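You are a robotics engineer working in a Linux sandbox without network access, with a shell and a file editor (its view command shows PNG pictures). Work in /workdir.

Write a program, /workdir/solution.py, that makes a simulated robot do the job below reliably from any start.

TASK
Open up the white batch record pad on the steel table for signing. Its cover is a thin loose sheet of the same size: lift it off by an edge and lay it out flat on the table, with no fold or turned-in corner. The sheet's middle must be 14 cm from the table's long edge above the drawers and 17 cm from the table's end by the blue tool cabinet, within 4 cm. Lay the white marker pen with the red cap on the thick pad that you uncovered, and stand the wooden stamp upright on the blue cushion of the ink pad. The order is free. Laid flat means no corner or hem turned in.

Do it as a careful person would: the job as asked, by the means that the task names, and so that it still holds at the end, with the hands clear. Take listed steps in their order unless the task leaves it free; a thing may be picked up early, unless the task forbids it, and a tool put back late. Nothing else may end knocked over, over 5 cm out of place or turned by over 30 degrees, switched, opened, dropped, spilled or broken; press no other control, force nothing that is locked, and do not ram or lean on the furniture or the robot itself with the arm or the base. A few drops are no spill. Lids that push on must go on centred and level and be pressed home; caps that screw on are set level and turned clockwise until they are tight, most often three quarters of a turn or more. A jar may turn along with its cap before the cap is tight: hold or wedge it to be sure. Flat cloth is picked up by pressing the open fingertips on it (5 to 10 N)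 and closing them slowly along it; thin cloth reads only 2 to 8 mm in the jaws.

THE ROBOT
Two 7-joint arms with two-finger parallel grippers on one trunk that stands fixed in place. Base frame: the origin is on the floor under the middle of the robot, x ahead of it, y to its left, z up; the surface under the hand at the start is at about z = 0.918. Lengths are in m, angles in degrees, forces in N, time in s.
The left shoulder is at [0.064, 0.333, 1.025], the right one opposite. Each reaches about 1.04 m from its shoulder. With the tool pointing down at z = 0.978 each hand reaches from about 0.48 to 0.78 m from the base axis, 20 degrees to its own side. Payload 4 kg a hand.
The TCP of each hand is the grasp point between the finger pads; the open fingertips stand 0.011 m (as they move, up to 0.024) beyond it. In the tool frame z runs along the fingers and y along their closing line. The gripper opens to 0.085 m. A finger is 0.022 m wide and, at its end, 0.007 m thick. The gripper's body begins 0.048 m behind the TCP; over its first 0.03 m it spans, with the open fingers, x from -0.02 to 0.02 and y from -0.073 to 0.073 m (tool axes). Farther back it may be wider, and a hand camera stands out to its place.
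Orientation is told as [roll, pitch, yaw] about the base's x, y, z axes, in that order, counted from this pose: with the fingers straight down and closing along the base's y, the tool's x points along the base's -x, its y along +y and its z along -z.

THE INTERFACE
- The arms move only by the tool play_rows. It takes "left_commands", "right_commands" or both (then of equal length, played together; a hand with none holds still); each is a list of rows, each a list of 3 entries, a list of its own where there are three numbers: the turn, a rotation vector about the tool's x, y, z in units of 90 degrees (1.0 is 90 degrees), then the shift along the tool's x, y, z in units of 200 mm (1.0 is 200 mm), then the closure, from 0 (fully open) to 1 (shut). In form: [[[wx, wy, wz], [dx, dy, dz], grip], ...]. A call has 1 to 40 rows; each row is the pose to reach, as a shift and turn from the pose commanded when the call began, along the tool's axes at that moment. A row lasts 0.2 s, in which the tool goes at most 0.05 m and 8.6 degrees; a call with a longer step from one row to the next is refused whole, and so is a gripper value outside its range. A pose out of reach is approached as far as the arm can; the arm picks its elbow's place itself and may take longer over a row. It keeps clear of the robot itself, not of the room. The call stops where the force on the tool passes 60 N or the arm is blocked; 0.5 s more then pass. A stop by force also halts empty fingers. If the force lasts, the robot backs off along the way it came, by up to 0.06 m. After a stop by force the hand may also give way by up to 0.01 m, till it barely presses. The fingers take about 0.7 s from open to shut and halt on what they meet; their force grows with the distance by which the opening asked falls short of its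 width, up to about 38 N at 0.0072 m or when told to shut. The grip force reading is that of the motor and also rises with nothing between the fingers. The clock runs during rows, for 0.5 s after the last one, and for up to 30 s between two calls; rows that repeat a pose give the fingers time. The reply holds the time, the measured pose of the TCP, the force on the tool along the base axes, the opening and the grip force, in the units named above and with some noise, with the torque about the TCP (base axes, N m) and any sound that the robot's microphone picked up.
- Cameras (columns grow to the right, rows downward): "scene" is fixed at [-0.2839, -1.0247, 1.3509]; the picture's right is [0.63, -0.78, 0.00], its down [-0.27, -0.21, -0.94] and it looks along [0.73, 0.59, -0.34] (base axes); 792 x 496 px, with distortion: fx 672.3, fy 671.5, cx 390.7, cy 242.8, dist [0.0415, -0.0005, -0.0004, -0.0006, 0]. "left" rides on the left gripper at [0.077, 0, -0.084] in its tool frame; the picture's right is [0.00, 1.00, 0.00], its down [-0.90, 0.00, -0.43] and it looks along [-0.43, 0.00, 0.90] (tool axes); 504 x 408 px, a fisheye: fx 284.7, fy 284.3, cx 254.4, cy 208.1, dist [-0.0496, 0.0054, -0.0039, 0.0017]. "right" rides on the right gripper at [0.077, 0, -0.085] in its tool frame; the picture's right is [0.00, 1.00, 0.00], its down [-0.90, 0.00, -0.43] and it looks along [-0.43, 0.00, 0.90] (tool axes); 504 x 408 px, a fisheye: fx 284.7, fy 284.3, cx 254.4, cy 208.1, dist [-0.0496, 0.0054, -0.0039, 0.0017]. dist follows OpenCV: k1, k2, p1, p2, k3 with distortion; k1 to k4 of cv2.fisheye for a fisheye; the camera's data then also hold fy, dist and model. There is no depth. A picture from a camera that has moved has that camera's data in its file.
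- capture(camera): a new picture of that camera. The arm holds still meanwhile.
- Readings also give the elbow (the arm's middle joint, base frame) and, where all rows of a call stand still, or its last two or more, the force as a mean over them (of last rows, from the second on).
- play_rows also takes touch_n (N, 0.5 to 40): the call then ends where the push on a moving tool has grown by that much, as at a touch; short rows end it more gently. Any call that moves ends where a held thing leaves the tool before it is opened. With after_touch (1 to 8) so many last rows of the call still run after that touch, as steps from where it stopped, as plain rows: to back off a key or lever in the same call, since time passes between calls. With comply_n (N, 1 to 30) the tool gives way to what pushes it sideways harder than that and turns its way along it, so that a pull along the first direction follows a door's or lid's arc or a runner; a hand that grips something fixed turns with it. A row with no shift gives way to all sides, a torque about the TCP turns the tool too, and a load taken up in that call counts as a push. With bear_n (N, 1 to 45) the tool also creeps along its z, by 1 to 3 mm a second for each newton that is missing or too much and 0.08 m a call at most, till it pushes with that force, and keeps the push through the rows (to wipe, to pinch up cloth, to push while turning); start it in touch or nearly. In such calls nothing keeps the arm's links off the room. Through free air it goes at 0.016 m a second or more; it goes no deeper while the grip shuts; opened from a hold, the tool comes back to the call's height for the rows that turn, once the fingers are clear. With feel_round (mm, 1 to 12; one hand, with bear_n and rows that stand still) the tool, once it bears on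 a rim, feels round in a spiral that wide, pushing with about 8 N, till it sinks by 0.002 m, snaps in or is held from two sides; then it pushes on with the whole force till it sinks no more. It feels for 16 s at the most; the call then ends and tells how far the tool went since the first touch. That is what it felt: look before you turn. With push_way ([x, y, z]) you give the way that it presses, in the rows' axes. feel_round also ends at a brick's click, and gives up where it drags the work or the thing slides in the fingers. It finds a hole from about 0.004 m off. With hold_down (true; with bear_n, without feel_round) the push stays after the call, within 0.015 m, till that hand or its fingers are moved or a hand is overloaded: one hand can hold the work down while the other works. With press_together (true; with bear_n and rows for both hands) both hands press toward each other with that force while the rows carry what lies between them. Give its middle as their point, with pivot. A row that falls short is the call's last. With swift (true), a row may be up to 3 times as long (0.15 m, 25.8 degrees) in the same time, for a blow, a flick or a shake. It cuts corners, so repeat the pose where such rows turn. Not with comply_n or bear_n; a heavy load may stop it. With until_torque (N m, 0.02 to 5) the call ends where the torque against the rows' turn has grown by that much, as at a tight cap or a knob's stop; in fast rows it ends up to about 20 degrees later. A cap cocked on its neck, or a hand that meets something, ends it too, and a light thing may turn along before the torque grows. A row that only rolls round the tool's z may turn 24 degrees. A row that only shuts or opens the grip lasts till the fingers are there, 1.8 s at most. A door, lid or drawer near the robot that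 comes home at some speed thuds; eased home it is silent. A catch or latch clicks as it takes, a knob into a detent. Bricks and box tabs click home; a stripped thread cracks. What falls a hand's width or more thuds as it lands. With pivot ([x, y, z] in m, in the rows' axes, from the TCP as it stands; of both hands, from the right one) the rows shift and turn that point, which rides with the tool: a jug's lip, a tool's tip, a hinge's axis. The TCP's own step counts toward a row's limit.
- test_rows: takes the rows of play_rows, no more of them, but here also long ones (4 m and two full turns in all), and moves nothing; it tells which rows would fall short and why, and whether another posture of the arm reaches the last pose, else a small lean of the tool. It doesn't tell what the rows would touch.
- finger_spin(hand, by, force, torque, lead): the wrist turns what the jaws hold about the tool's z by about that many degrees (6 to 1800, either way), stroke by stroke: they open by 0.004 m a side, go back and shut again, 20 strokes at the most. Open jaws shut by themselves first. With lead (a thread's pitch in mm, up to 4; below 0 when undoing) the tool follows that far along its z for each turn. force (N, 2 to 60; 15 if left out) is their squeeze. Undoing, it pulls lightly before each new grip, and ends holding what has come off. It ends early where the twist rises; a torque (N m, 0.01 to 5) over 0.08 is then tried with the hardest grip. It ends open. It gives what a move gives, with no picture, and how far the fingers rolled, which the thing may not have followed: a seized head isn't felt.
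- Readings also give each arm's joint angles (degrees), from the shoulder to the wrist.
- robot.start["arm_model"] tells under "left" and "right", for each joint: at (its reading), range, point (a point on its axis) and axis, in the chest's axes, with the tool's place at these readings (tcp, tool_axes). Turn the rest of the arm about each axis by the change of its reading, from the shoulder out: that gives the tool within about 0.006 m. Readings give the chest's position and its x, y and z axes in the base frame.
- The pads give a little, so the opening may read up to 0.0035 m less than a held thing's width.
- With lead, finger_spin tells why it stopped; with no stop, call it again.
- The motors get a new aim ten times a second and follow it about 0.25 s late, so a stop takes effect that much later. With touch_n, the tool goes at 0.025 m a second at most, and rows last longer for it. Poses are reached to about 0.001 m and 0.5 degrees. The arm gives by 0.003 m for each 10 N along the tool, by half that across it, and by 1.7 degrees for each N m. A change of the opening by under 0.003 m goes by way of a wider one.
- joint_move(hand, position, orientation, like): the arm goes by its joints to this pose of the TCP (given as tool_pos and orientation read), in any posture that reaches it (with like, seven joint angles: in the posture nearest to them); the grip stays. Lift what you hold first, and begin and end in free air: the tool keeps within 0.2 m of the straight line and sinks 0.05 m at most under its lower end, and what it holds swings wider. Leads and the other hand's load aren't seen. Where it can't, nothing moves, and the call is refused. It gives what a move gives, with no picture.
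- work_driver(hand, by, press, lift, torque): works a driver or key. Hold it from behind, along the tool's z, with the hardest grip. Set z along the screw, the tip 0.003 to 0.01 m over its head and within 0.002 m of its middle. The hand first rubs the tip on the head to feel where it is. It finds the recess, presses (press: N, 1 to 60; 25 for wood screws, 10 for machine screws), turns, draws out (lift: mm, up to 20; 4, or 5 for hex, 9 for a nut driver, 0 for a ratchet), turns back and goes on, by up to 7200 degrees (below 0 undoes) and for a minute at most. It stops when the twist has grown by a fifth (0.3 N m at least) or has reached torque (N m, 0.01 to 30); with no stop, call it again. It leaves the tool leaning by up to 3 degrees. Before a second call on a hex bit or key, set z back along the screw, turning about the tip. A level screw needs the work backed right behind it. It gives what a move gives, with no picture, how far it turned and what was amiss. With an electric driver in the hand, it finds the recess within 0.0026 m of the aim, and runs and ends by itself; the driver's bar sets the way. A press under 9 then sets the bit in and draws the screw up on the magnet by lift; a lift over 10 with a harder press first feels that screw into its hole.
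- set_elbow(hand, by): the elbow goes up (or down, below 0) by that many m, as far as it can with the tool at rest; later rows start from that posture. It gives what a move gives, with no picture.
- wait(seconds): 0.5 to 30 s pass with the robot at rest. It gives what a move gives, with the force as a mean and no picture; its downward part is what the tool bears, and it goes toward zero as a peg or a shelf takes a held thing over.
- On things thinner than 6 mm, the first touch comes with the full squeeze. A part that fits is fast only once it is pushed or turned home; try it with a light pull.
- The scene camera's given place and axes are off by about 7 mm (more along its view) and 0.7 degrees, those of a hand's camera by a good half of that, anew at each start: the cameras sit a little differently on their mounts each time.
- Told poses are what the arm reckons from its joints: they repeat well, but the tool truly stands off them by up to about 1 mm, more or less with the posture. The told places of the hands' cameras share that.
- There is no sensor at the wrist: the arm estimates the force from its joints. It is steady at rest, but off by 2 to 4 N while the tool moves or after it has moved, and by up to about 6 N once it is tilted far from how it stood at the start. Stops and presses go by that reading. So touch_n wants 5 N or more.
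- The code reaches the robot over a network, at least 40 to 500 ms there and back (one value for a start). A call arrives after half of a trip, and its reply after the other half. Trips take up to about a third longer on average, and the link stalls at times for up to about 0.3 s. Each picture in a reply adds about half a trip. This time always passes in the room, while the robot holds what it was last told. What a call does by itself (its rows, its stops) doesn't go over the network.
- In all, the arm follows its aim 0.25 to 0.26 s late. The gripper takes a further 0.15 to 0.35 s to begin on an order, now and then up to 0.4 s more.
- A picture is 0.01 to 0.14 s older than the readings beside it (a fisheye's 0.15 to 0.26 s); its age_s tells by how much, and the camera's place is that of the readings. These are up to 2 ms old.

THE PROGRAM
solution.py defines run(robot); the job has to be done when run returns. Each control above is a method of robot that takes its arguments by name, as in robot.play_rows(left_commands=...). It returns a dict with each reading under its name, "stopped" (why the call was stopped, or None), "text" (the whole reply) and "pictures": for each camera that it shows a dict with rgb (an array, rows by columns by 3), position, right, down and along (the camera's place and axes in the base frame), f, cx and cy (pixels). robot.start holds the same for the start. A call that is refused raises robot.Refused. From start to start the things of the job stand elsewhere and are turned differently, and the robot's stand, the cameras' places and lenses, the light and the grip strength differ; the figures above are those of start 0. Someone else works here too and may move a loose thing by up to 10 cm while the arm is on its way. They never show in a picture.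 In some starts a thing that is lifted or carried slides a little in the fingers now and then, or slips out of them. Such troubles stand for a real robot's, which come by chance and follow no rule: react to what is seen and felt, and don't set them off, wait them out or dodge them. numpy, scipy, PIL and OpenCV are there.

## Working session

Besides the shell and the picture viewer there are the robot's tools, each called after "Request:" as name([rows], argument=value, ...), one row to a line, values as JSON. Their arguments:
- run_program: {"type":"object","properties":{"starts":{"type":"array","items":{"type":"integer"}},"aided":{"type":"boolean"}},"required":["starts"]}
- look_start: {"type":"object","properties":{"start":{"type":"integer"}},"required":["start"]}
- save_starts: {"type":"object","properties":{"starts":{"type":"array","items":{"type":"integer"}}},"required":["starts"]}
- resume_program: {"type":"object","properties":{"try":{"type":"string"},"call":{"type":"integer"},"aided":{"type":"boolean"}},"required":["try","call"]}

Start 0 reads:
t: 0.0
left_tool_pos: [0.371, -0.0647, 1.1334]
left_orientation: [-0.1, 0.0, 0.0]
left_force: [0.0, 0.0, 0.0]
left_torque: [0.0, 0.0, 0.0]
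left_grip_width: 0.0852
left_grasp_force: 0.0
left_joint angles: [52.0, 26.9, 0.7, 55.2, -0.3, 97.8, 128.6]
left_elbow: [0.1821, 0.1829, 1.4]
right_tool_pos: [0.3371, -0.4257, 1.1805]
right_orientation: [0.0, -0.1, 0.0]
right_force: [0.0, 0.0, 0.0]
right_torque: [0.0, 0.0, 0.0]
right_grip_width: 0.0852
right_grasp_force: 0.0
right_joint angles: [-109.9, -9.0, -74.9, 82.8, -8.8, 99.3, -146.2]
right_elbow: [0.075, -0.259, 1.4389]
chest position: [0.0001, 0.0001, 1.0248]
chest axes: [[1.0, 0.0, 0.0], [0.0, 1.0, 0.0], [0.0, 0.0, 1.0]]
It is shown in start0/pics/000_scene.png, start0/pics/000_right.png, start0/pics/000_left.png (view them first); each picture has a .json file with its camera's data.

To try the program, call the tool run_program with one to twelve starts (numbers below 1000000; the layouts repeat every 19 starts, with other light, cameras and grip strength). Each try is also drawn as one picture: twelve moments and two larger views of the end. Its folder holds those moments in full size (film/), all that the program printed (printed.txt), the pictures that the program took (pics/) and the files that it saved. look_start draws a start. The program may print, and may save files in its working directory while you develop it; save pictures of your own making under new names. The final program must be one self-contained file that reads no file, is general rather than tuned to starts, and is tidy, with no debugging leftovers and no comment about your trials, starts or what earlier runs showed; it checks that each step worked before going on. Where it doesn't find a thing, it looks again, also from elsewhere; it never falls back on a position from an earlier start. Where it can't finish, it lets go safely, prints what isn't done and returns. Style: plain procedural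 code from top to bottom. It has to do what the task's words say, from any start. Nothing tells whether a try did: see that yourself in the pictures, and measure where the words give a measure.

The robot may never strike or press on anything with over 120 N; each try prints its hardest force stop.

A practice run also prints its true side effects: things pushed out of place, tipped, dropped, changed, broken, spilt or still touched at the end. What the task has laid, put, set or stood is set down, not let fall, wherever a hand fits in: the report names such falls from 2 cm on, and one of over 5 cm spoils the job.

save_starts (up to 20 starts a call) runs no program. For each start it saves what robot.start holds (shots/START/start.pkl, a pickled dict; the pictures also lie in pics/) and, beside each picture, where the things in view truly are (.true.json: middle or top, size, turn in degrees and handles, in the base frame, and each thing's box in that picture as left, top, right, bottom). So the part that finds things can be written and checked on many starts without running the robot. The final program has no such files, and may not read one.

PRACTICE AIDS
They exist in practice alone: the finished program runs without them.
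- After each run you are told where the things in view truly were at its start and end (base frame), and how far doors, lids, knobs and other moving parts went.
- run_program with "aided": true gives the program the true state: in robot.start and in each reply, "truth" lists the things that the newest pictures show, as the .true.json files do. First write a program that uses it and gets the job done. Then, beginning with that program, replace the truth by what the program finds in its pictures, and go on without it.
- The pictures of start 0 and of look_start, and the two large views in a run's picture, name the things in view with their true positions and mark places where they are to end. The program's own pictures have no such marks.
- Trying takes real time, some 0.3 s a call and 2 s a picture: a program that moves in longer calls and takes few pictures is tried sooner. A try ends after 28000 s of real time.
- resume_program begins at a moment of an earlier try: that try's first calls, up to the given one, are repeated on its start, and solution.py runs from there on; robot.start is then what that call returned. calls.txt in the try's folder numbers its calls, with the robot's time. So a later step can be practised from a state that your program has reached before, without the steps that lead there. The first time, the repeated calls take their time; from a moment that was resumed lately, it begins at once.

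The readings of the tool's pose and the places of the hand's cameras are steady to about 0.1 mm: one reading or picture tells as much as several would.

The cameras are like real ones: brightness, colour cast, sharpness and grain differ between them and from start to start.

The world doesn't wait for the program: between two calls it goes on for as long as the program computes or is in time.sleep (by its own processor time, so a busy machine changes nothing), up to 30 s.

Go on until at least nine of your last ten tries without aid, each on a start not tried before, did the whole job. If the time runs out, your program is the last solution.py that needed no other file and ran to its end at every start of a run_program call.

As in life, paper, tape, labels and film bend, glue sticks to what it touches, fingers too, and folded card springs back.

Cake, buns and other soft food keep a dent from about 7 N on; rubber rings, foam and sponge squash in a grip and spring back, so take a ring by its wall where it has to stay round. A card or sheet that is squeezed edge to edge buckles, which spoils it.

```bash
cd /workdir; ls -laR . | head -50; cat start0/pics/*.json; nproc; python3 -c "import cv2, numpy, scipy; print(cv2.__version__, numpy.__version__, scipy.__version__)"
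```

```text
.:
total 16
drwxr-xr-x  4 agent agent 4096 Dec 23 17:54 .
drwxr-xr-x 22 root  root  4096 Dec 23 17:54 ..
drwxr-xr-x  2 agent agent 4096 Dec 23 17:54 pics
drwxr-xr-x  3 agent agent 4096 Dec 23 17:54 start0

./pics:
total 8
drwxr-xr-x 2 agent agent 4096 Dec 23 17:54 .
drwxr-xr-x 4 agent agent 4096 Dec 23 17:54 ..

./start0:
total 12
drwxr-xr-x 3 agent agent 4096 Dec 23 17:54 .
drwxr-xr-x 4 agent agent 4096 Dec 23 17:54 ..
drwxr-xr-x 2 agent agent 4096 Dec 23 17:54 pics

./start0/pics:
total 1184
drwxr-xr-x 2 agent agent   4096 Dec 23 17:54 .
drwxr-xr-x 3 agent agent   4096 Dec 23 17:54 ..
-rw-r--r-- 1 agent agent    273 Jan  1  1970 000_left.json
-rw-r--r-- 1 agent agent 269798 Jan  1  1970 000_left.png
-rw-r--r-- 1 agent agent    270 Jan  1  1970 000_right.json
-rw-r--r-- 1 agent agent 293834 Jan  1  1970 000_right.png
-rw-r--r-- 1 agent agent    277 Jan  1  1970 000_scene.json
-rw-r--r-- 1 agent agent 625072 Jan  1  1970 000_scene.png
{"position": [0.2942, -0.0643, 1.2188], "right": [-0.0008, 1.0, 0.0005], "down": [0.9023, 0.0004, 0.4311], "along": [0.4311, 0.0008, -0.9023], "f": 284.7, "cx": 254.4, "cy": 208.1, "fy": 284.3, "dist": [-0.0496, 0.0054, -0.0039, 0.0017], "model": "fisheye", "age_s": 0.214}{"position": [0.2618, -0.4261, 1.2651], "right": [-0.0006, 1.0, 0.0014], "down": [0.9018, 0.0, 0.4321], "along": [0.4321, 0.0016, -0.9018], "f": 284.7, "cx": 254.4, "cy": 208.1, "fy": 284.3, "dist": [-0.0496, 0.0054, -0.0039, 0.0017], "model": "fisheye", "age_s": 0.207}{"position": [-0.2839, -1.0247, 1.3509], "right": [0.6262, -0.7796, 0.0], "down": [-0.2651, -0.2129, -0.9404], "along": [0.7332, 0.5889, -0.34], "f": 672.3, "cx": 390.7, "cy": 242.8, "fy": 671.5, "dist": [0.0415, -0.0005, -0.0004, -0.0006, 0], "model": "radial", "age_s": 0.11}2
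4.12.0 2.3.5 1.16.1
```

View /workdir/start0/pics/000_scene.png

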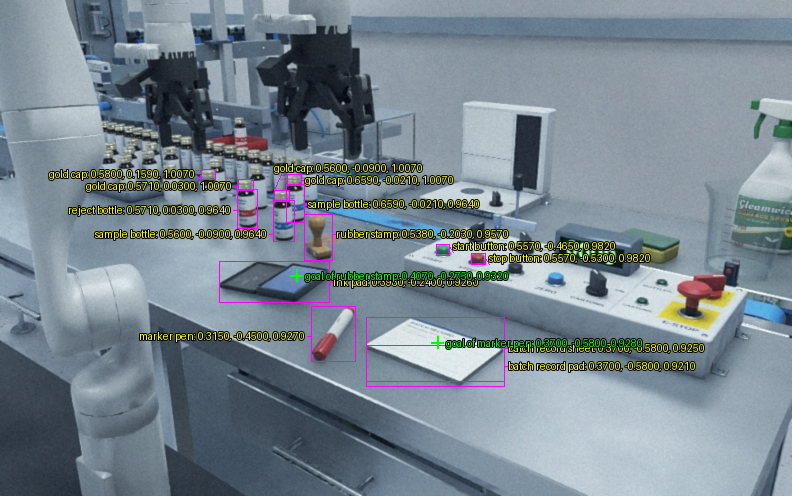

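View /workdir/start0/pics/000_right.png

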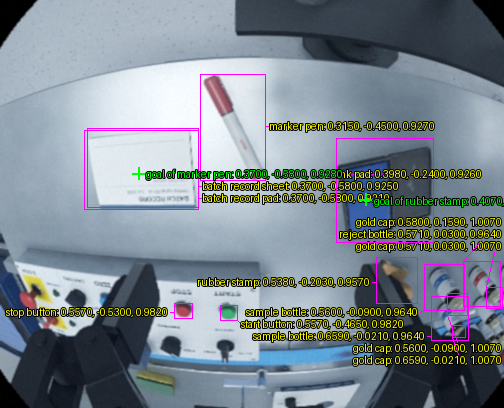

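View /workdir/start0/pics/000_left.png

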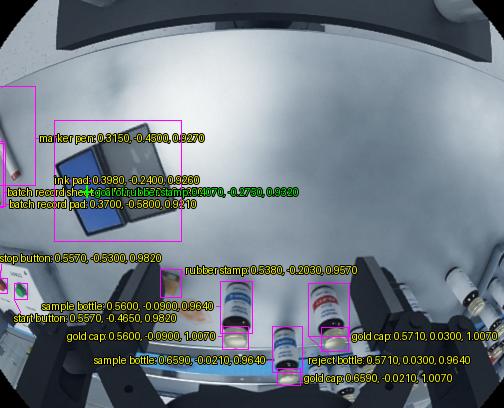

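Request:
save_starts(starts=[0,1,2,3,4,5,6,7,8,9,10,11,12,13,14,15,16,17,18])

```text
shots/0: start.pkl, pics/000_scene.true.json, pics/000_right.true.json, pics/000_left.true.json
shots/1: start.pkl, pics/000_scene.true.json, pics/000_right.true.json, pics/000_left.true.json
shots/2: start.pkl, pics/000_scene.true.json, pics/000_right.true.json, pics/000_left.true.json
shots/3: start.pkl, pics/000_scene.true.json, pics/000_right.true.json, pics/000_left.true.json
shots/4: start.pkl, pics/000_scene.true.json, pics/000_right.true.json, pics/000_left.true.json
shots/5: start.pkl, pics/000_scene.true.json, pics/000_right.true.json, pics/000_left.true.json
shots/6: start.pkl, pics/000_scene.true.json, pics/000_right.true.json, pics/000_left.true.json
shots/7: start.pkl, pics/000_scene.true.json, pics/000_right.true.json, pics/000_left.true.json
shots/8: start.pkl, pics/000_scene.true.json, pics/000_right.true.json, pics/000_left.true.json
shots/9: start.pkl, pics/000_scene.true.json, pics/000_right.true.json, pics/000_left.true.json
shots/10: start.pkl, pics/000_scene.true.json, pics/000_right.true.json, pics/000_left.true.json
shots/11: start.pkl, pics/000_scene.true.json, pics/000_right.true.json, pics/000_left.true.json
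shots/12: start.pkl, pics/000_scene.true.json, pics/000_right.true.json, pics/000_left.true.json
shots/13: start.pkl, pics/000_scene.true.json, pics/000_right.true.json, pics/000_left.true.json
shots/14: start.pkl, pics/000_scene.true.json, pics/000_right.true.json, pics/000_left.true.json
shots/15: start.pkl, pics/000_scene.true.json, pics/000_right.true.json, pics/000_left.true.json
shots/16: start.pkl, pics/000_scene.true.json, pics/000_right.true.json, pics/000_left.true.json
shots/17: start.pkl, pics/000_scene.true.json, pics/000_right.true.json, pics/000_left.true.json
shots/18: start.pkl, pics/000_scene.true.json, pics/000_right.true.json, pics/000_left.true.json
```

```bash
cd /workdir; ls shots/0 shots/0/pics; cat shots/0/pics/000_scene.true.json; echo; python3 -c "
import pickle
d=pickle.load(open('shots/0/start.pkl','rb'))
for k,v in d.items():
    if k=='pictures':
        for c,p in v.items(): print(c,{a:(b.shape if hasattr(b,'shape') and a=='rgb' else b) for a,b in p.items()})
    else: print(k,repr(v))
"
```

```text
shots/0:
pics
start.pkl

shots/0/pics:
000_left.json
000_left.png
000_left.true.json
000_right.json
000_right.png
000_right.true.json
000_scene.json
000_scene.png
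000_scene.true.json
{"time_s": 0.0, "things": [{"name": "batch record sheet", "centre": [0.37, -0.58, 0.925], "corners": [[0.423, -0.506, 0.925], [0.318, -0.506, 0.925], [0.318, -0.654, 0.925], [0.423, -0.654, 0.925]], "top_z": 0.926, "own_corners": [[0.318, -0.506, 0.925], [0.318, -0.654, 0.925], [0.423, -0.654, 0.925], [0.423, -0.506, 0.925]], "lies_open": 1.0, "box": [366, 317, 504, 381]}, {"name": "steel table", "top": [0.47, -0.07, 0.918], "size": [0.46, 1.76], "yaw": 0.0}, {"name": "marker pen", "centre": [0.315, -0.45, 0.927], "size": [0.135, 0.02, 0.018], "yaw": -155.0, "tilt": 0, "foot_top_z": [0.918, 0.936], "box": [311, 306, 355, 361]}, {"name": "batch record pad", "centre": [0.37, -0.58, 0.921], "size": [0.148, 0.105, 0.007], "yaw": 90.0, "tilt": 0, "foot_top_z": [0.918, 0.925], "box": [366, 345, 504, 386]}, {"name": "rubber stamp", "centre": [0.538, -0.203, 0.957], "size": [0.062, 0.032, 0.078], "yaw": -113.0, "tilt": 0, "foot_top_z": [0.918, 0.996], "handles": [[0.538, -0.203, 0.979]], "box": [304, 214, 332, 260]}, {"name": "ink pad", "top": [0.407, -0.275, 0.932], "size": [0.096, 0.058], "yaw": 14.0}, {"name": "gold cap", "centre": [0.56, -0.09, 1.007], "size": [0.028, 0.028, 0.015], "yaw": -103.0, "tilt": 0, "foot_top_z": [0.999, 1.014], "box": [274, 190, 289, 201]}, {"name": "gold cap", "centre": [0.571, 0.03, 1.007], "size": [0.028, 0.028, 0.015], "yaw": -75.0, "tilt": 0, "foot_top_z": [0.999, 1.014], "box": [238, 179, 253, 190]}, {"name": "sample bottle", "centre": [0.56, -0.09, 0.964], "size": [0.035, 0.035, 0.093], "yaw": -103.0, "tilt": 0, "foot_top_z": [0.918, 1.011], "box": [273, 200, 294, 241]}, {"name": "reject bottle", "centre": [0.571, 0.03, 0.964], "size": [0.035, 0.035, 0.093], "yaw": -75.0, "tilt": 0, "foot_top_z": [0.918, 1.011], "box": [237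, 189, 257, 228]}, {"name": "ink pad", "centre": [0.398, -0.24, 0.926], "size": [0.11, 0.144, 0.016], "yaw": 14.0, "tilt": 0, "foot_top_z": [0.918, 0.934], "box": [219, 261, 329, 302]}, {"name": "start button", "centre": [0.557, -0.465, 0.982], "handles": [[0.557, -0.465, 0.987]], "moves": "slides", "axis": [0.0, 0.0, -1.0], "now": -0.0, "shut_open": [0.0, 0.004], "box": [436, 244, 449, 255]}, {"name": "stop button", "centre": [0.557, -0.53, 0.982], "handles": [[0.557, -0.53, 0.987]], "moves": "slides", "axis": [0.0, 0.0, -1.0], "now": -0.0, "shut_open": [0.0, 0.004], "box": [471, 253, 485, 264]}, {"name": "gold cap", "centre": [0.659, -0.021, 1.007], "size": [0.028, 0.028, 0.015], "yaw": -75.0, "tilt": 0, "foot_top_z": [0.999, 1.014], "box": [287, 174, 301, 185]}, {"name": "gold cap", "centre": [0.58, 0.159, 1.007], "size": [0.028, 0.028, 0.015], "yaw": -99.0, "tilt": 0, "foot_top_z": [0.999, 1.014], "box": [201, 169, 215, 179]}, {"name": "sample bottle", "centre": [0.659, -0.021, 0.964], "size": [0.035, 0.035, 0.093], "yaw": -75.0, "tilt": 0, "foot_top_z": [0.918, 1.011], "box": [286, 184, 304, 222]}]}
stopped None
text 't: 0.0\nleft_tool_pos: [0.371, -0.0647, 1.1334]\nleft_orientation: [-0.1, 0.0, 0.0]\nleft_force: [0.0, 0.0, 0.0]\nleft_torque: [0.0, 0.0, 0.0]\nleft_grip_width: 0.0852\nleft_grasp_force: 0.0\nleft_joint angles: [52.0, 26.9, 0.7, 55.2, -0.3, 97.8, 128.6]\nleft_elbow: [0.1821, 0.1829, 1.4]\nright_tool_pos: [0.3371, -0.4257, 1.1805]\nright_orientation: [0.0, -0.1, 0.0]\nright_force: [0.0, 0.0, 0.0]\nright_torque: [0.0, 0.0, 0.0]\nright_grip_width: 0.0852\nright_grasp_force: 0.0\nright_joint angles: [-109.9, -9.0, -74.9, 82.8, -8.8, 99.3, -146.2]\nright_elbow: [0.075, -0.259, 1.4389]\nchest position: [0.0001, 0.0001, 1.0248]\nchest axes: [[1.0, 0.0, 0.0],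 [0.0, 1.0, 0.0], [0.0, 0.0, 1.0]]'
t 0.0
left_tool_pos [0.371, -0.0647, 1.1334]
left_orientation [-0.1, 0.0, 0.0]
left_force [0.0, 0.0, 0.0]
left_torque [0.0, 0.0, 0.0]
left_grip_width 0.0852
left_grasp_force 0.0
left_joint angles [52.0, 26.9, 0.7, 55.2, -0.3, 97.8, 128.6]
left_elbow [0.1821, 0.1829, 1.4]
right_tool_pos [0.3371, -0.4257, 1.1805]
right_orientation [0.0, -0.1, 0.0]
right_force [0.0, 0.0, 0.0]
right_torque [0.0, 0.0, 0.0]
right_grip_width 0.0852
right_grasp_force 0.0
right_joint angles [-109.9, -9.0, -74.9, 82.8, -8.8, 99.3, -146.2]
right_elbow [0.075, -0.259, 1.4389]
chest position [0.0001, 0.0001, 1.0248]
chest axes [[1.0, 0.0, 0.0], [0.0, 1.0, 0.0], [0.0, 0.0, 1.0]]
scene {'position': array([-0.2839, -1.0247,  1.3509]), 'right': array([ 0.6262, -0.7796,  0.    ]), 'down': array([-0.2651, -0.2129, -0.9404]), 'along': array([ 0.7332,  0.5889, -0.34  ]), 'f': 672.3, 'cx': 390.7, 'cy': 242.8, 'fy': 671.5, 'dist': array([ 0.0415, -0.0005, -0.0004, -0.0006,  0.    ]), 'model': 'radial', 'age_s': 0.11, 'rgb': (496, 792, 3)}
right {'position': array([ 0.2618, -0.4261,  1.2651]), 'right': array([-6.0e-04,  1.0e+00,  1.4e-03]), 'down': array([0.9018, 0.    , 0.4321]), 'along': array([ 0.4321,  0.0016, -0.9018]), 'f': 284.7, 'cx': 254.4, 'cy': 208.1, 'fy': 284.3, 'dist': array([-0.0496,  0.0054, -0.0039,  0.0017]), 'model': 'fisheye', 'age_s': 0.207, 'rgb': (408, 504, 3)}
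left {'position': array([ 0.2942, -0.0643,  1.2188]), 'right': array([-8.e-04,  1.e+00,  5.e-04]), 'down': array([9.023e-01, 4.000e-04, 4.311e-01]), 'along': array([ 4.311e-01,  8.000e-04, -9.023e-01]), 'f': 284.7, 'cx': 254.4, 'cy': 208.1, 'fy': 284.3, 'dist': array([-0.0496,  0.0054, -0.0039,  0.0017]), 'model': 'fisheye', 'age_s': 0.214, 'rgb': (408, 504, 3)}
arm_model {'left': {'at': [51.96, 26.91, 0.65, 55.24, -0.31, 97.78, 128.56], 'range': [[-175.0, 175.0], [-126.0, 126.0], [-175.0, 175.0], [2.0, 145.0], [-175.0, 175.0], [-117.0, 117.0], [-175.0, 175.0]], 'point': [[0.06, 0.33, -0.1284], [0.0642, 0.3333, 0.0], [0.1279, 0.2623, 0.1876], [0.1816, 0.1833, 0.3752], [0.3054, 0.0179, 0.4036], [0.3707, -0.0642, 0.4181], [0.3707, -0.0645, 0.2506]], 'axis': [[0.0, 0.0, -1.0], [0.7876, 0.6162, 0.0], [0.2788, -0.3564, 0.8918], [0.7813, 0.6242, 0.0051], [0.6178, -0.7744, 0.1366], [0.7818, 0.6236, -0.0001], [0.0007, -0.0011, -1.0]], 'slides': [False, False, False, False, False, False, False], 'tcp': [0.3708, -0.0647, 0.1086], 'tool_axes': [[-1.0, -0.0004, -0.0007], [-0.0004, 1.0, -0.0011], [0.0007, -0.0011, -1.0]]}, 'right': {'at': [-109.91, -8.99, -74.89, 82.83, -8.84, 99.34, -146.24], 'range': [[-175.0, 175.0], [-126.0, 126.0], [-175.0, 175.0], [2.0, 145.0], [-175.0, 175.0], [-117.0, 117.0], [-175.0, 175.0]], 'point': [[0.06, -0.33, -0.1284], [0.0549, -0.3282, 0.0], [0.0602, -0.2951, 0.2078], [0.075, -0.259, 0.4146], [0.2496, -0.3681, 0.4478], [0.3366, -0.426, 0.4651], [0.3369, -0.4259, 0.2977]], 'axis': [[0.0, 0.0, 1.0], [0.9402, -0.3406, 0.0], [-0.0532, -0.1469, -0.9877], [0.5699, 0.8078, -0.1509], [-0.8203, 0.5481, -0.1636], [0.5555, 0.8315, 0.0007], [-0.0015, 0.0002, 1.0]], 'slides': [False, False, False, False, False, False, False], 'tcp': [0.3371, -0.4259, 0.1556], 'tool_axes':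 [[-1.0, -0.0003, -0.0015], [-0.0003, 1.0, -0.0002], [0.0015, -0.0002, -1.0]]}}
```

```bash
cd /workdir; mkdir -p dev; python3 -c "
from PIL import Image, ImageDraw
for name,rng in (('a',range(0,6)),('b',range(6,12)),('c',range(12,19))):
    n=len(rng)
    W=Image.new('RGB',(792*2,496*((n+1)//2)))
    for j,i in enumerate(rng):
        im=Image.open(f'shots/{i}/pics/000_scene.png').convert('RGB'); ImageDraw.Draw(im).text((5,5),str(i),fill='yellow')
        W.paste(im,((j%2)*792,(j//2)*496))
    W.save(f'dev/scenes_{name}.png')
"
```

```text
(no output)
```

View /workdir/dev/scenes_a.png

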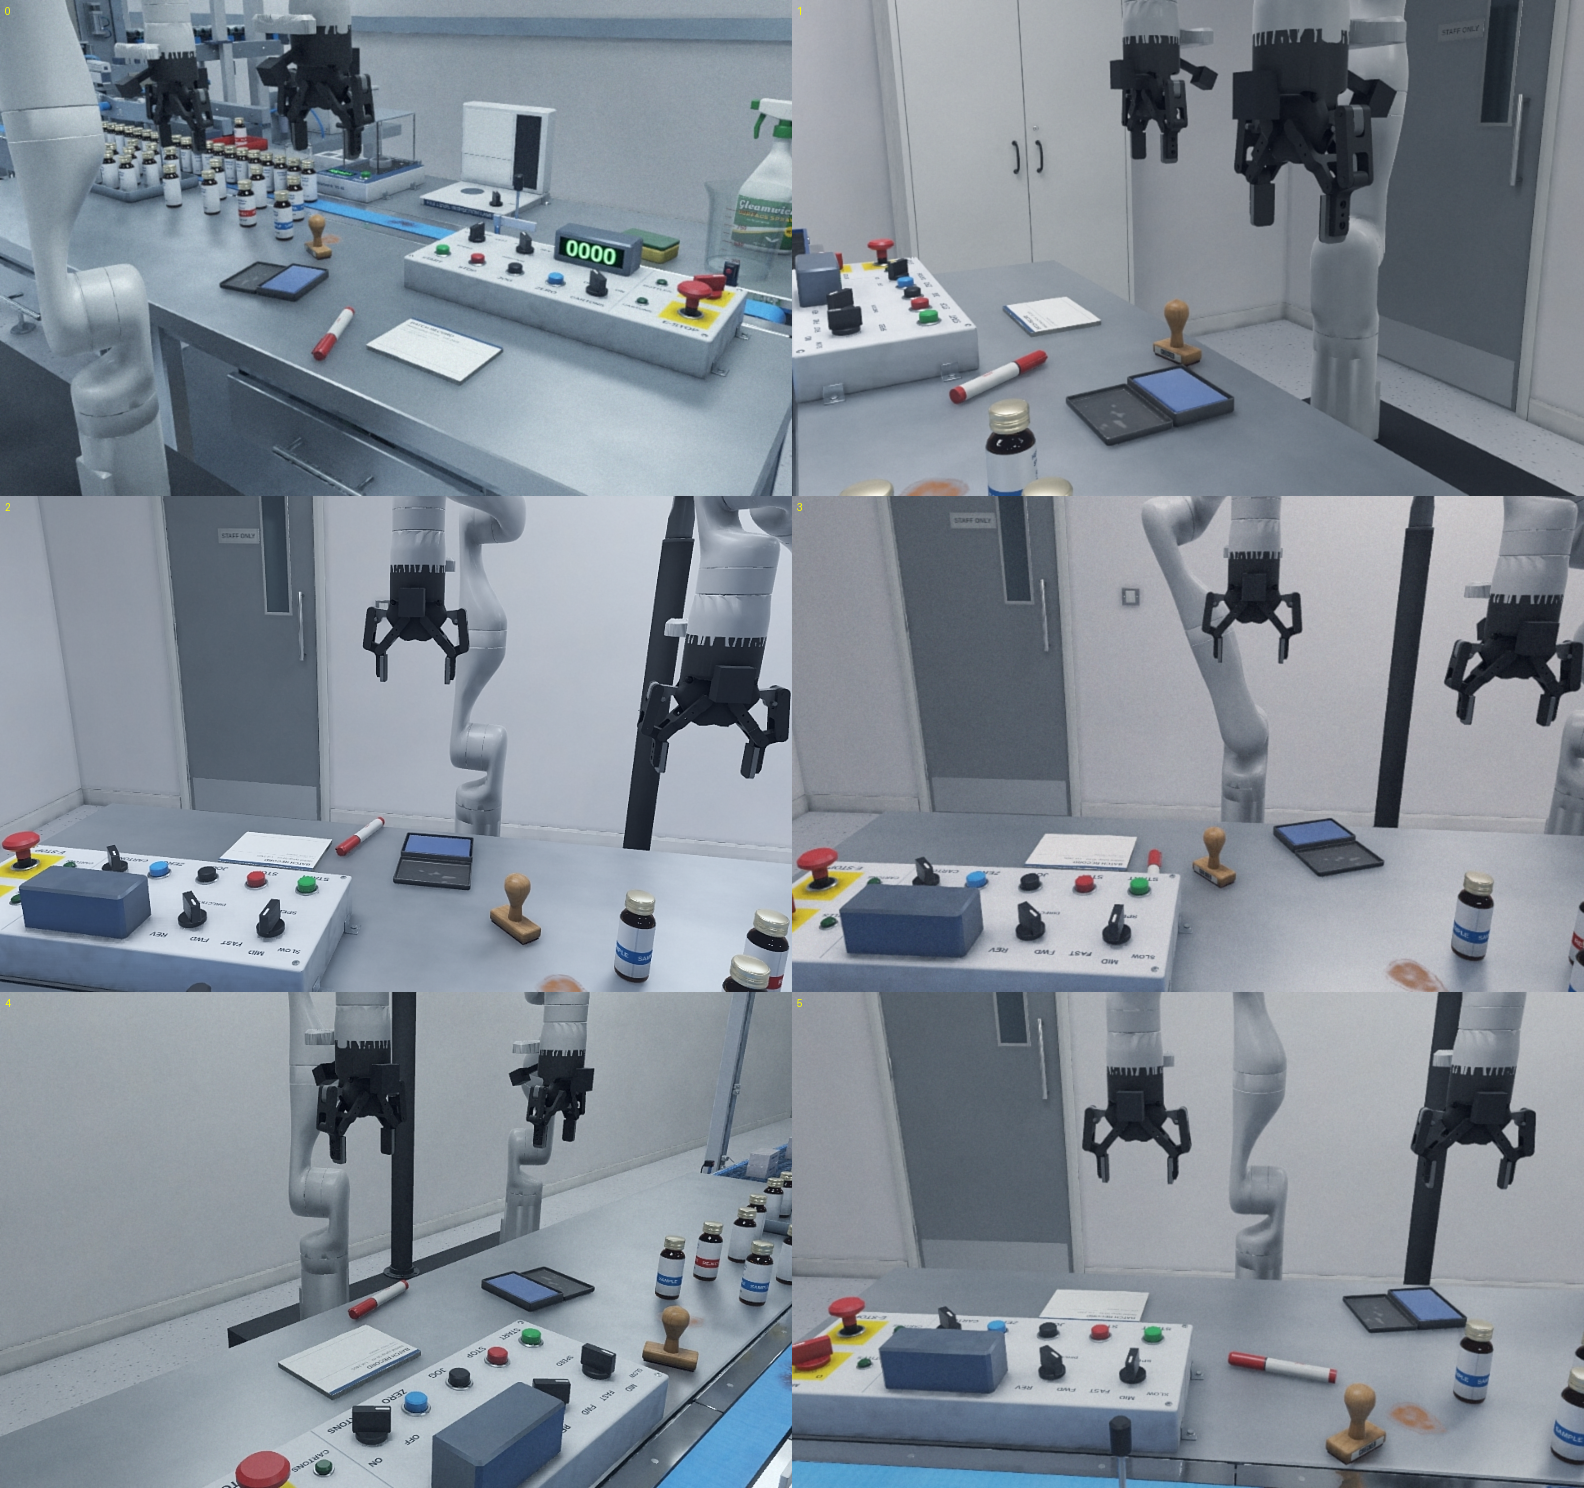

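```bash
cd /workdir; python3 -c "
import json,pickle
for i in range(19):
    T={}
    for c in ('scene','right','left'):
        for t in json.load(open(f'shots/{i}/pics/000_{c}.true.json'))['things']:
            k=t['name']+('_top' if 'top' in t else '')
            if t['name'] in('sample bottle','gold cap'): k+=str(t['centre'])
            T[k]=t
    d=pickle.load(open(f'shots/{i}/start.pkl','rb'))
    f=lambda k:(str(T[k].get('centre',T[k].get('top')))+' '+str(T[k].get('yaw'))) if k in T else None
    print(i,'tab',f('steel table_top'),'pad',f('batch record pad'),'pen',f('marker pen'),'stamp',f('rubber stamp'),'ink',f('ink pad_top'))
    print('    L',d['left_tool_pos'],d['left_orientation'],'R',d['right_tool_pos'],d['right_orientation'],'cam',d['pictures']['scene']['position'], 'stop',T.get('stop button',{}).get('centre'), 'padsize',T['batch record pad']['size'])
"
```

```text
0 tab [0.47, -0.07, 0.918] 0.0 pad [0.37, -0.58, 0.921] 90.0 pen [0.315, -0.45, 0.927] -155.0 stamp [0.538, -0.203, 0.957] -113.0 ink [0.407, -0.275, 0.932] 14.0
    L [0.371, -0.0647, 1.1334] [-0.1, 0.0, 0.0] R [0.3371, -0.4257, 1.1805] [0.0, -0.1, 0.0] cam [-0.2839 -1.0247  1.3509] stop [0.557, -0.53, 0.982] padsize [0.148, 0.105, 0.007]
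1 tab [0.52, -0.07, 0.918] 0.0 pad [0.42, -0.58, 0.921] 90.0 pen [0.546, -0.369, 0.927] -150.0 stamp [0.338, -0.332, 0.957] 102.0 ink [0.397, -0.222, 0.932] -89.0
    L [0.3705, -0.0657, 1.1337] [-0.1, -0.1, 0.0] R [0.3087, -0.447, 1.1687] [0.0, 0.0, 0.0] cam [0.7361 0.3766 1.2293] stop [0.607, -0.53, 0.982] padsize [0.148, 0.105, 0.007]
2 tab [0.47, -0.12, 0.918] 0.0 pad [0.37, -0.63, 0.921] 90.0 pen [0.296, -0.513, 0.927] -15.0 stamp [0.504, -0.265, 0.957] -138.0 ink [0.316, -0.382, 0.932] -89.0
    L [0.4554, -0.0645, 1.1334] [0.0, 0.0, 0.0] R [0.3462, -0.4195, 1.208] [-0.1, -0.1, 0.0] cam [ 1.1557 -0.291   1.3293] stop None padsize [0.148, 0.105, 0.007]
3 tab [0.52, -0.07, 0.918] 0.0 pad [0.42, -0.58, 0.921] 90.0 pen [0.491, -0.463, 0.927] -174.0 stamp [0.47, -0.381, 0.957] 43.0 ink [0.339, -0.225, 0.932] -67.0
    L [0.4593, -0.0206, 1.1581] [0.0, 0.0, 0.0] R [0.3148, -0.3351, 1.2102] [0.0, 0.0, 0.0] cam [ 1.2097 -0.3652  1.3348] stop None padsize [0.148, 0.105, 0.007]
4 tab [0.52, -0.07, 0.918] 0.0 pad [0.42, -0.58, 0.921] 90.0 pen [0.319, -0.434, 0.927] -79.0 stamp [0.701, -0.293, 0.957] -163.0 ink [0.45, -0.251, 0.932] -11.0
    L [0.3711, -0.0602, 1.1327] [0.0, 0.0, -0.1] R [0.3053, -0.4495, 1.1542] [0.0, 0.0, 0.0] cam [ 0.9772 -1.0609  1.3273] stop [0.607, -0.53, 0.982] padsize [0.148, 0.105, 0.007]
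5 tab [0.47, -0.07, 0.918] 0.0 pad [0.37, -0.58, 0.921] 90.0 pen [0.527, -0.307, 0.927] -104.0 stamp [0.671, -0.236, 0.957] 131.0 ink [0.335, -0.088, 0.932] -167.0
    L [0.3705, -0.0659, 1.1336] [0.0, -0.1, 0.0] R [0.3776, -0.5088, 1.1327] [0.0, -0.1, 0.0] cam [ 1.2708 -0.3563  1.3672] stop [0.557, -0.53, 0.982] padsize [0.148, 0.105, 0.007]
6 tab [0.52, -0.07, 0.918] 0.0 pad [0.42, -0.58, 0.921] 90.0 pen [0.334, -0.356, 0.927] 71.0 stamp [0.593, -0.175, 0.957] -13.0 ink [0.355, -0.043, 0.932] -155.0
    L [0.456, -0.0611, 1.1331] [-0.1, 0.0, 0.0] R [0.3443, -0.4203, 1.1968] [0.0, 0.0, 0.0] cam [1.103  0.2225 1.3397] stop None padsize [0.148, 0.105, 0.007]
7 tab [0.47, -0.07, 0.918] 0.0 pad [0.37, -0.58, 0.921] 90.0 pen [0.439, -0.314, 0.927] 132.0 stamp [0.412, -0.124, 0.957] -29.0 ink [0.28, -0.216, 0.932] -16.0
    L [0.4595, -0.0198, 1.1681] [0.0, 0.0, 0.0] R [0.3032, -0.4508, 1.1705] [0.0, 0.0, 0.0] cam [ 0.7751 -1.1376  1.3235] stop None padsize [0.148, 0.105, 0.007]
8 tab [0.52, -0.07, 0.918] 0.0 pad [0.42, -0.58, 0.921] 90.0 pen [0.573, -0.383, 0.927] -144.0 stamp [0.484, -0.238, 0.957] -74.0 ink [0.428, -0.031, 0.932] -154.0
    L [0.3721, -0.0555, 1.133] [0.0, 0.0, 0.0] R [0.3644, -0.4031, 1.1675] [0.0, 0.0, 0.0] cam [ 1.2355 -0.5198  1.4484] stop [0.607, -0.53, 0.982] padsize [0.148, 0.105, 0.007]
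9 tab [0.52, -0.07, 0.918] 0.0 pad [0.42, -0.58, 0.921] 90.0 pen [0.366, -0.351, 0.927] 89.0 stamp [0.651, -0.35, 0.957] 46.0 ink [0.433, -0.134, 0.932] -78.0
    L [0.3761, -0.0087, 1.226] [0.0, 0.0, 0.0] R [0.318, -0.332, 1.2001] [0.0, 0.0, 0.0] cam [0.6669 0.4827 1.2358] stop [0.607, -0.53, 0.982] padsize [0.148, 0.105, 0.007]
10 tab [0.52, -0.02, 0.918] 0.0 pad [0.42, -0.53, 0.921] 90.0 pen [0.315, -0.35, 0.927] 86.0 stamp [0.377, -0.281, 0.957] -153.0 ink [0.481, -0.142, 0.932] -6.0
    L [0.3682, -0.0742, 1.1575] [-0.1, 0.0, -0.1] R [0.4179, -0.484, 1.1325] [0.0, 0.0, -0.1] cam [1.0739 0.0361 1.4551] stop [0.607, -0.48, 0.982] padsize [0.148, 0.105, 0.007]
11 tab [0.52, -0.02, 0.918] 0.0 pad [0.42, -0.53, 0.921] 90.0 pen [0.443, -0.343, 0.927] -154.0 stamp [0.656, -0.314, 0.957] -108.0 ink [0.509, -0.211, 0.932] 48.0
    L [0.3762, -0.0238, 1.2212] [-0.2, -0.1, 0.1] R [0.3289, -0.4324, 1.2048] [0.0, 0.0, 0.0] cam [ 0.9764 -0.9747  1.294 ] stop [0.607, -0.48, 0.982] padsize [0.148, 0.105, 0.007]
12 tab [0.47, -0.07, 0.918] 0.0 pad [0.37, -0.58, 0.921] 90.0 pen [0.43, -0.36, 0.927] -85.0 stamp [0.346, -0.331, 0.957] 34.0 ink [0.343, -0.036, 0.932] 83.0
    L [0.4588, -0.0244, 1.1568] [0.0, 0.0, 0.0] R [0.3997, -0.4469, 1.1331] [0.1, -0.1, 0.0] cam [1.0529 0.2011 1.421 ] stop [0.557, -0.53, 0.982] padsize [0.148, 0.105, 0.007]
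13 tab [0.52, -0.12, 0.918] 0.0 pad [0.42, -0.63, 0.921] 90.0 pen [0.368, -0.445, 0.927] 136.0 stamp [0.626, -0.335, 0.957] 4.0 ink [0.381, -0.182, 0.932] -113.0
    L [0.3757, -0.0128, 1.1327] [0.1, 0.1, 0.0] R [0.3452, -0.4196, 1.2134] [0.0, 0.0, 0.0] cam [-0.1173 -1.1548  1.3464] stop None padsize [0.148, 0.105, 0.007]
14 tab [0.57, -0.07, 0.918] 0.0 pad [0.47, -0.58, 0.921] 90.0 pen [0.63, -0.25, 0.927] -6.0 stamp [0.477, -0.457, 0.957] -43.0 ink [0.436, -0.27, 0.932] 43.0
    L [0.4598, -0.0021, 1.1639] [0.0, -0.1, -0.1] R [0.3614, -0.5029, 1.1763] [0.0, 0.0, -0.1] cam [ 0.0264 -1.1982  1.2414] stop [0.657, -0.53, 0.982] padsize [0.148, 0.105, 0.007]
15 tab [0.52, -0.07, 0.918] 0.0 pad [0.42, -0.58, 0.921] 90.0 pen [0.371, -0.431, 0.927] -153.0 stamp [0.628, -0.178, 0.957] 132.0 ink [0.472, -0.113, 0.932] -32.0
    L [0.3758, -0.0228, 1.1333] [-0.1, 0.0, 0.1] R [0.3135, -0.3361, 1.2197] [0.0, 0.0, 0.0] cam [1.1384 0.0046 1.4518] stop None padsize [0.148, 0.105, 0.007]
16 tab [0.47, -0.07, 0.918] 0.0 pad [0.37, -0.58, 0.921] 90.0 pen [0.346, -0.404, 0.927] -58.0 stamp [0.659, -0.358, 0.957] 60.0 ink [0.387, -0.157, 0.932] 48.0
    L [0.4594, -0.0209, 1.1841] [0.0, 0.0, 0.0] R [0.3563, -0.4097, 1.1924] [0.0, 0.0, 0.1] cam [-0.0436 -1.1553  1.3798] stop None padsize [0.148, 0.105, 0.007]
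17 tab [0.47, -0.07, 0.918] 0.0 pad [0.37, -0.58, 0.921] 90.0 pen [0.474, -0.402, 0.927] 59.0 stamp [0.595, -0.188, 0.957] 115.0 ink [0.392, -0.14, 0.932] 81.0
    L [0.4575, -0.0449, 1.1576] [0.0, 0.0, 0.0] R [0.3427, -0.422, 1.2176] [0.0, 0.0, 0.0] cam [ 0.8737 -1.0839  1.2948] stop None padsize [0.148, 0.105, 0.007]
18 tab [0.47, -0.07, 0.918] 0.0 pad [0.37, -0.58, 0.921] 90.0 pen [0.275, -0.414, 0.927] -127.0 stamp [0.6, -0.324, 0.957] -147.0 ink [0.321, -0.268, 0.932] -22.0
    L [0.4598, -0.0101, 1.1968] [-0.1, 0.0, 0.0] R [0.3766, -0.3914, 1.17] [0.0, 0.0, 0.0] cam [ 0.1504 -1.2297  1.3631] stop [0.557, -0.53, 0.982] padsize [0.148, 0.105, 0.007]
```

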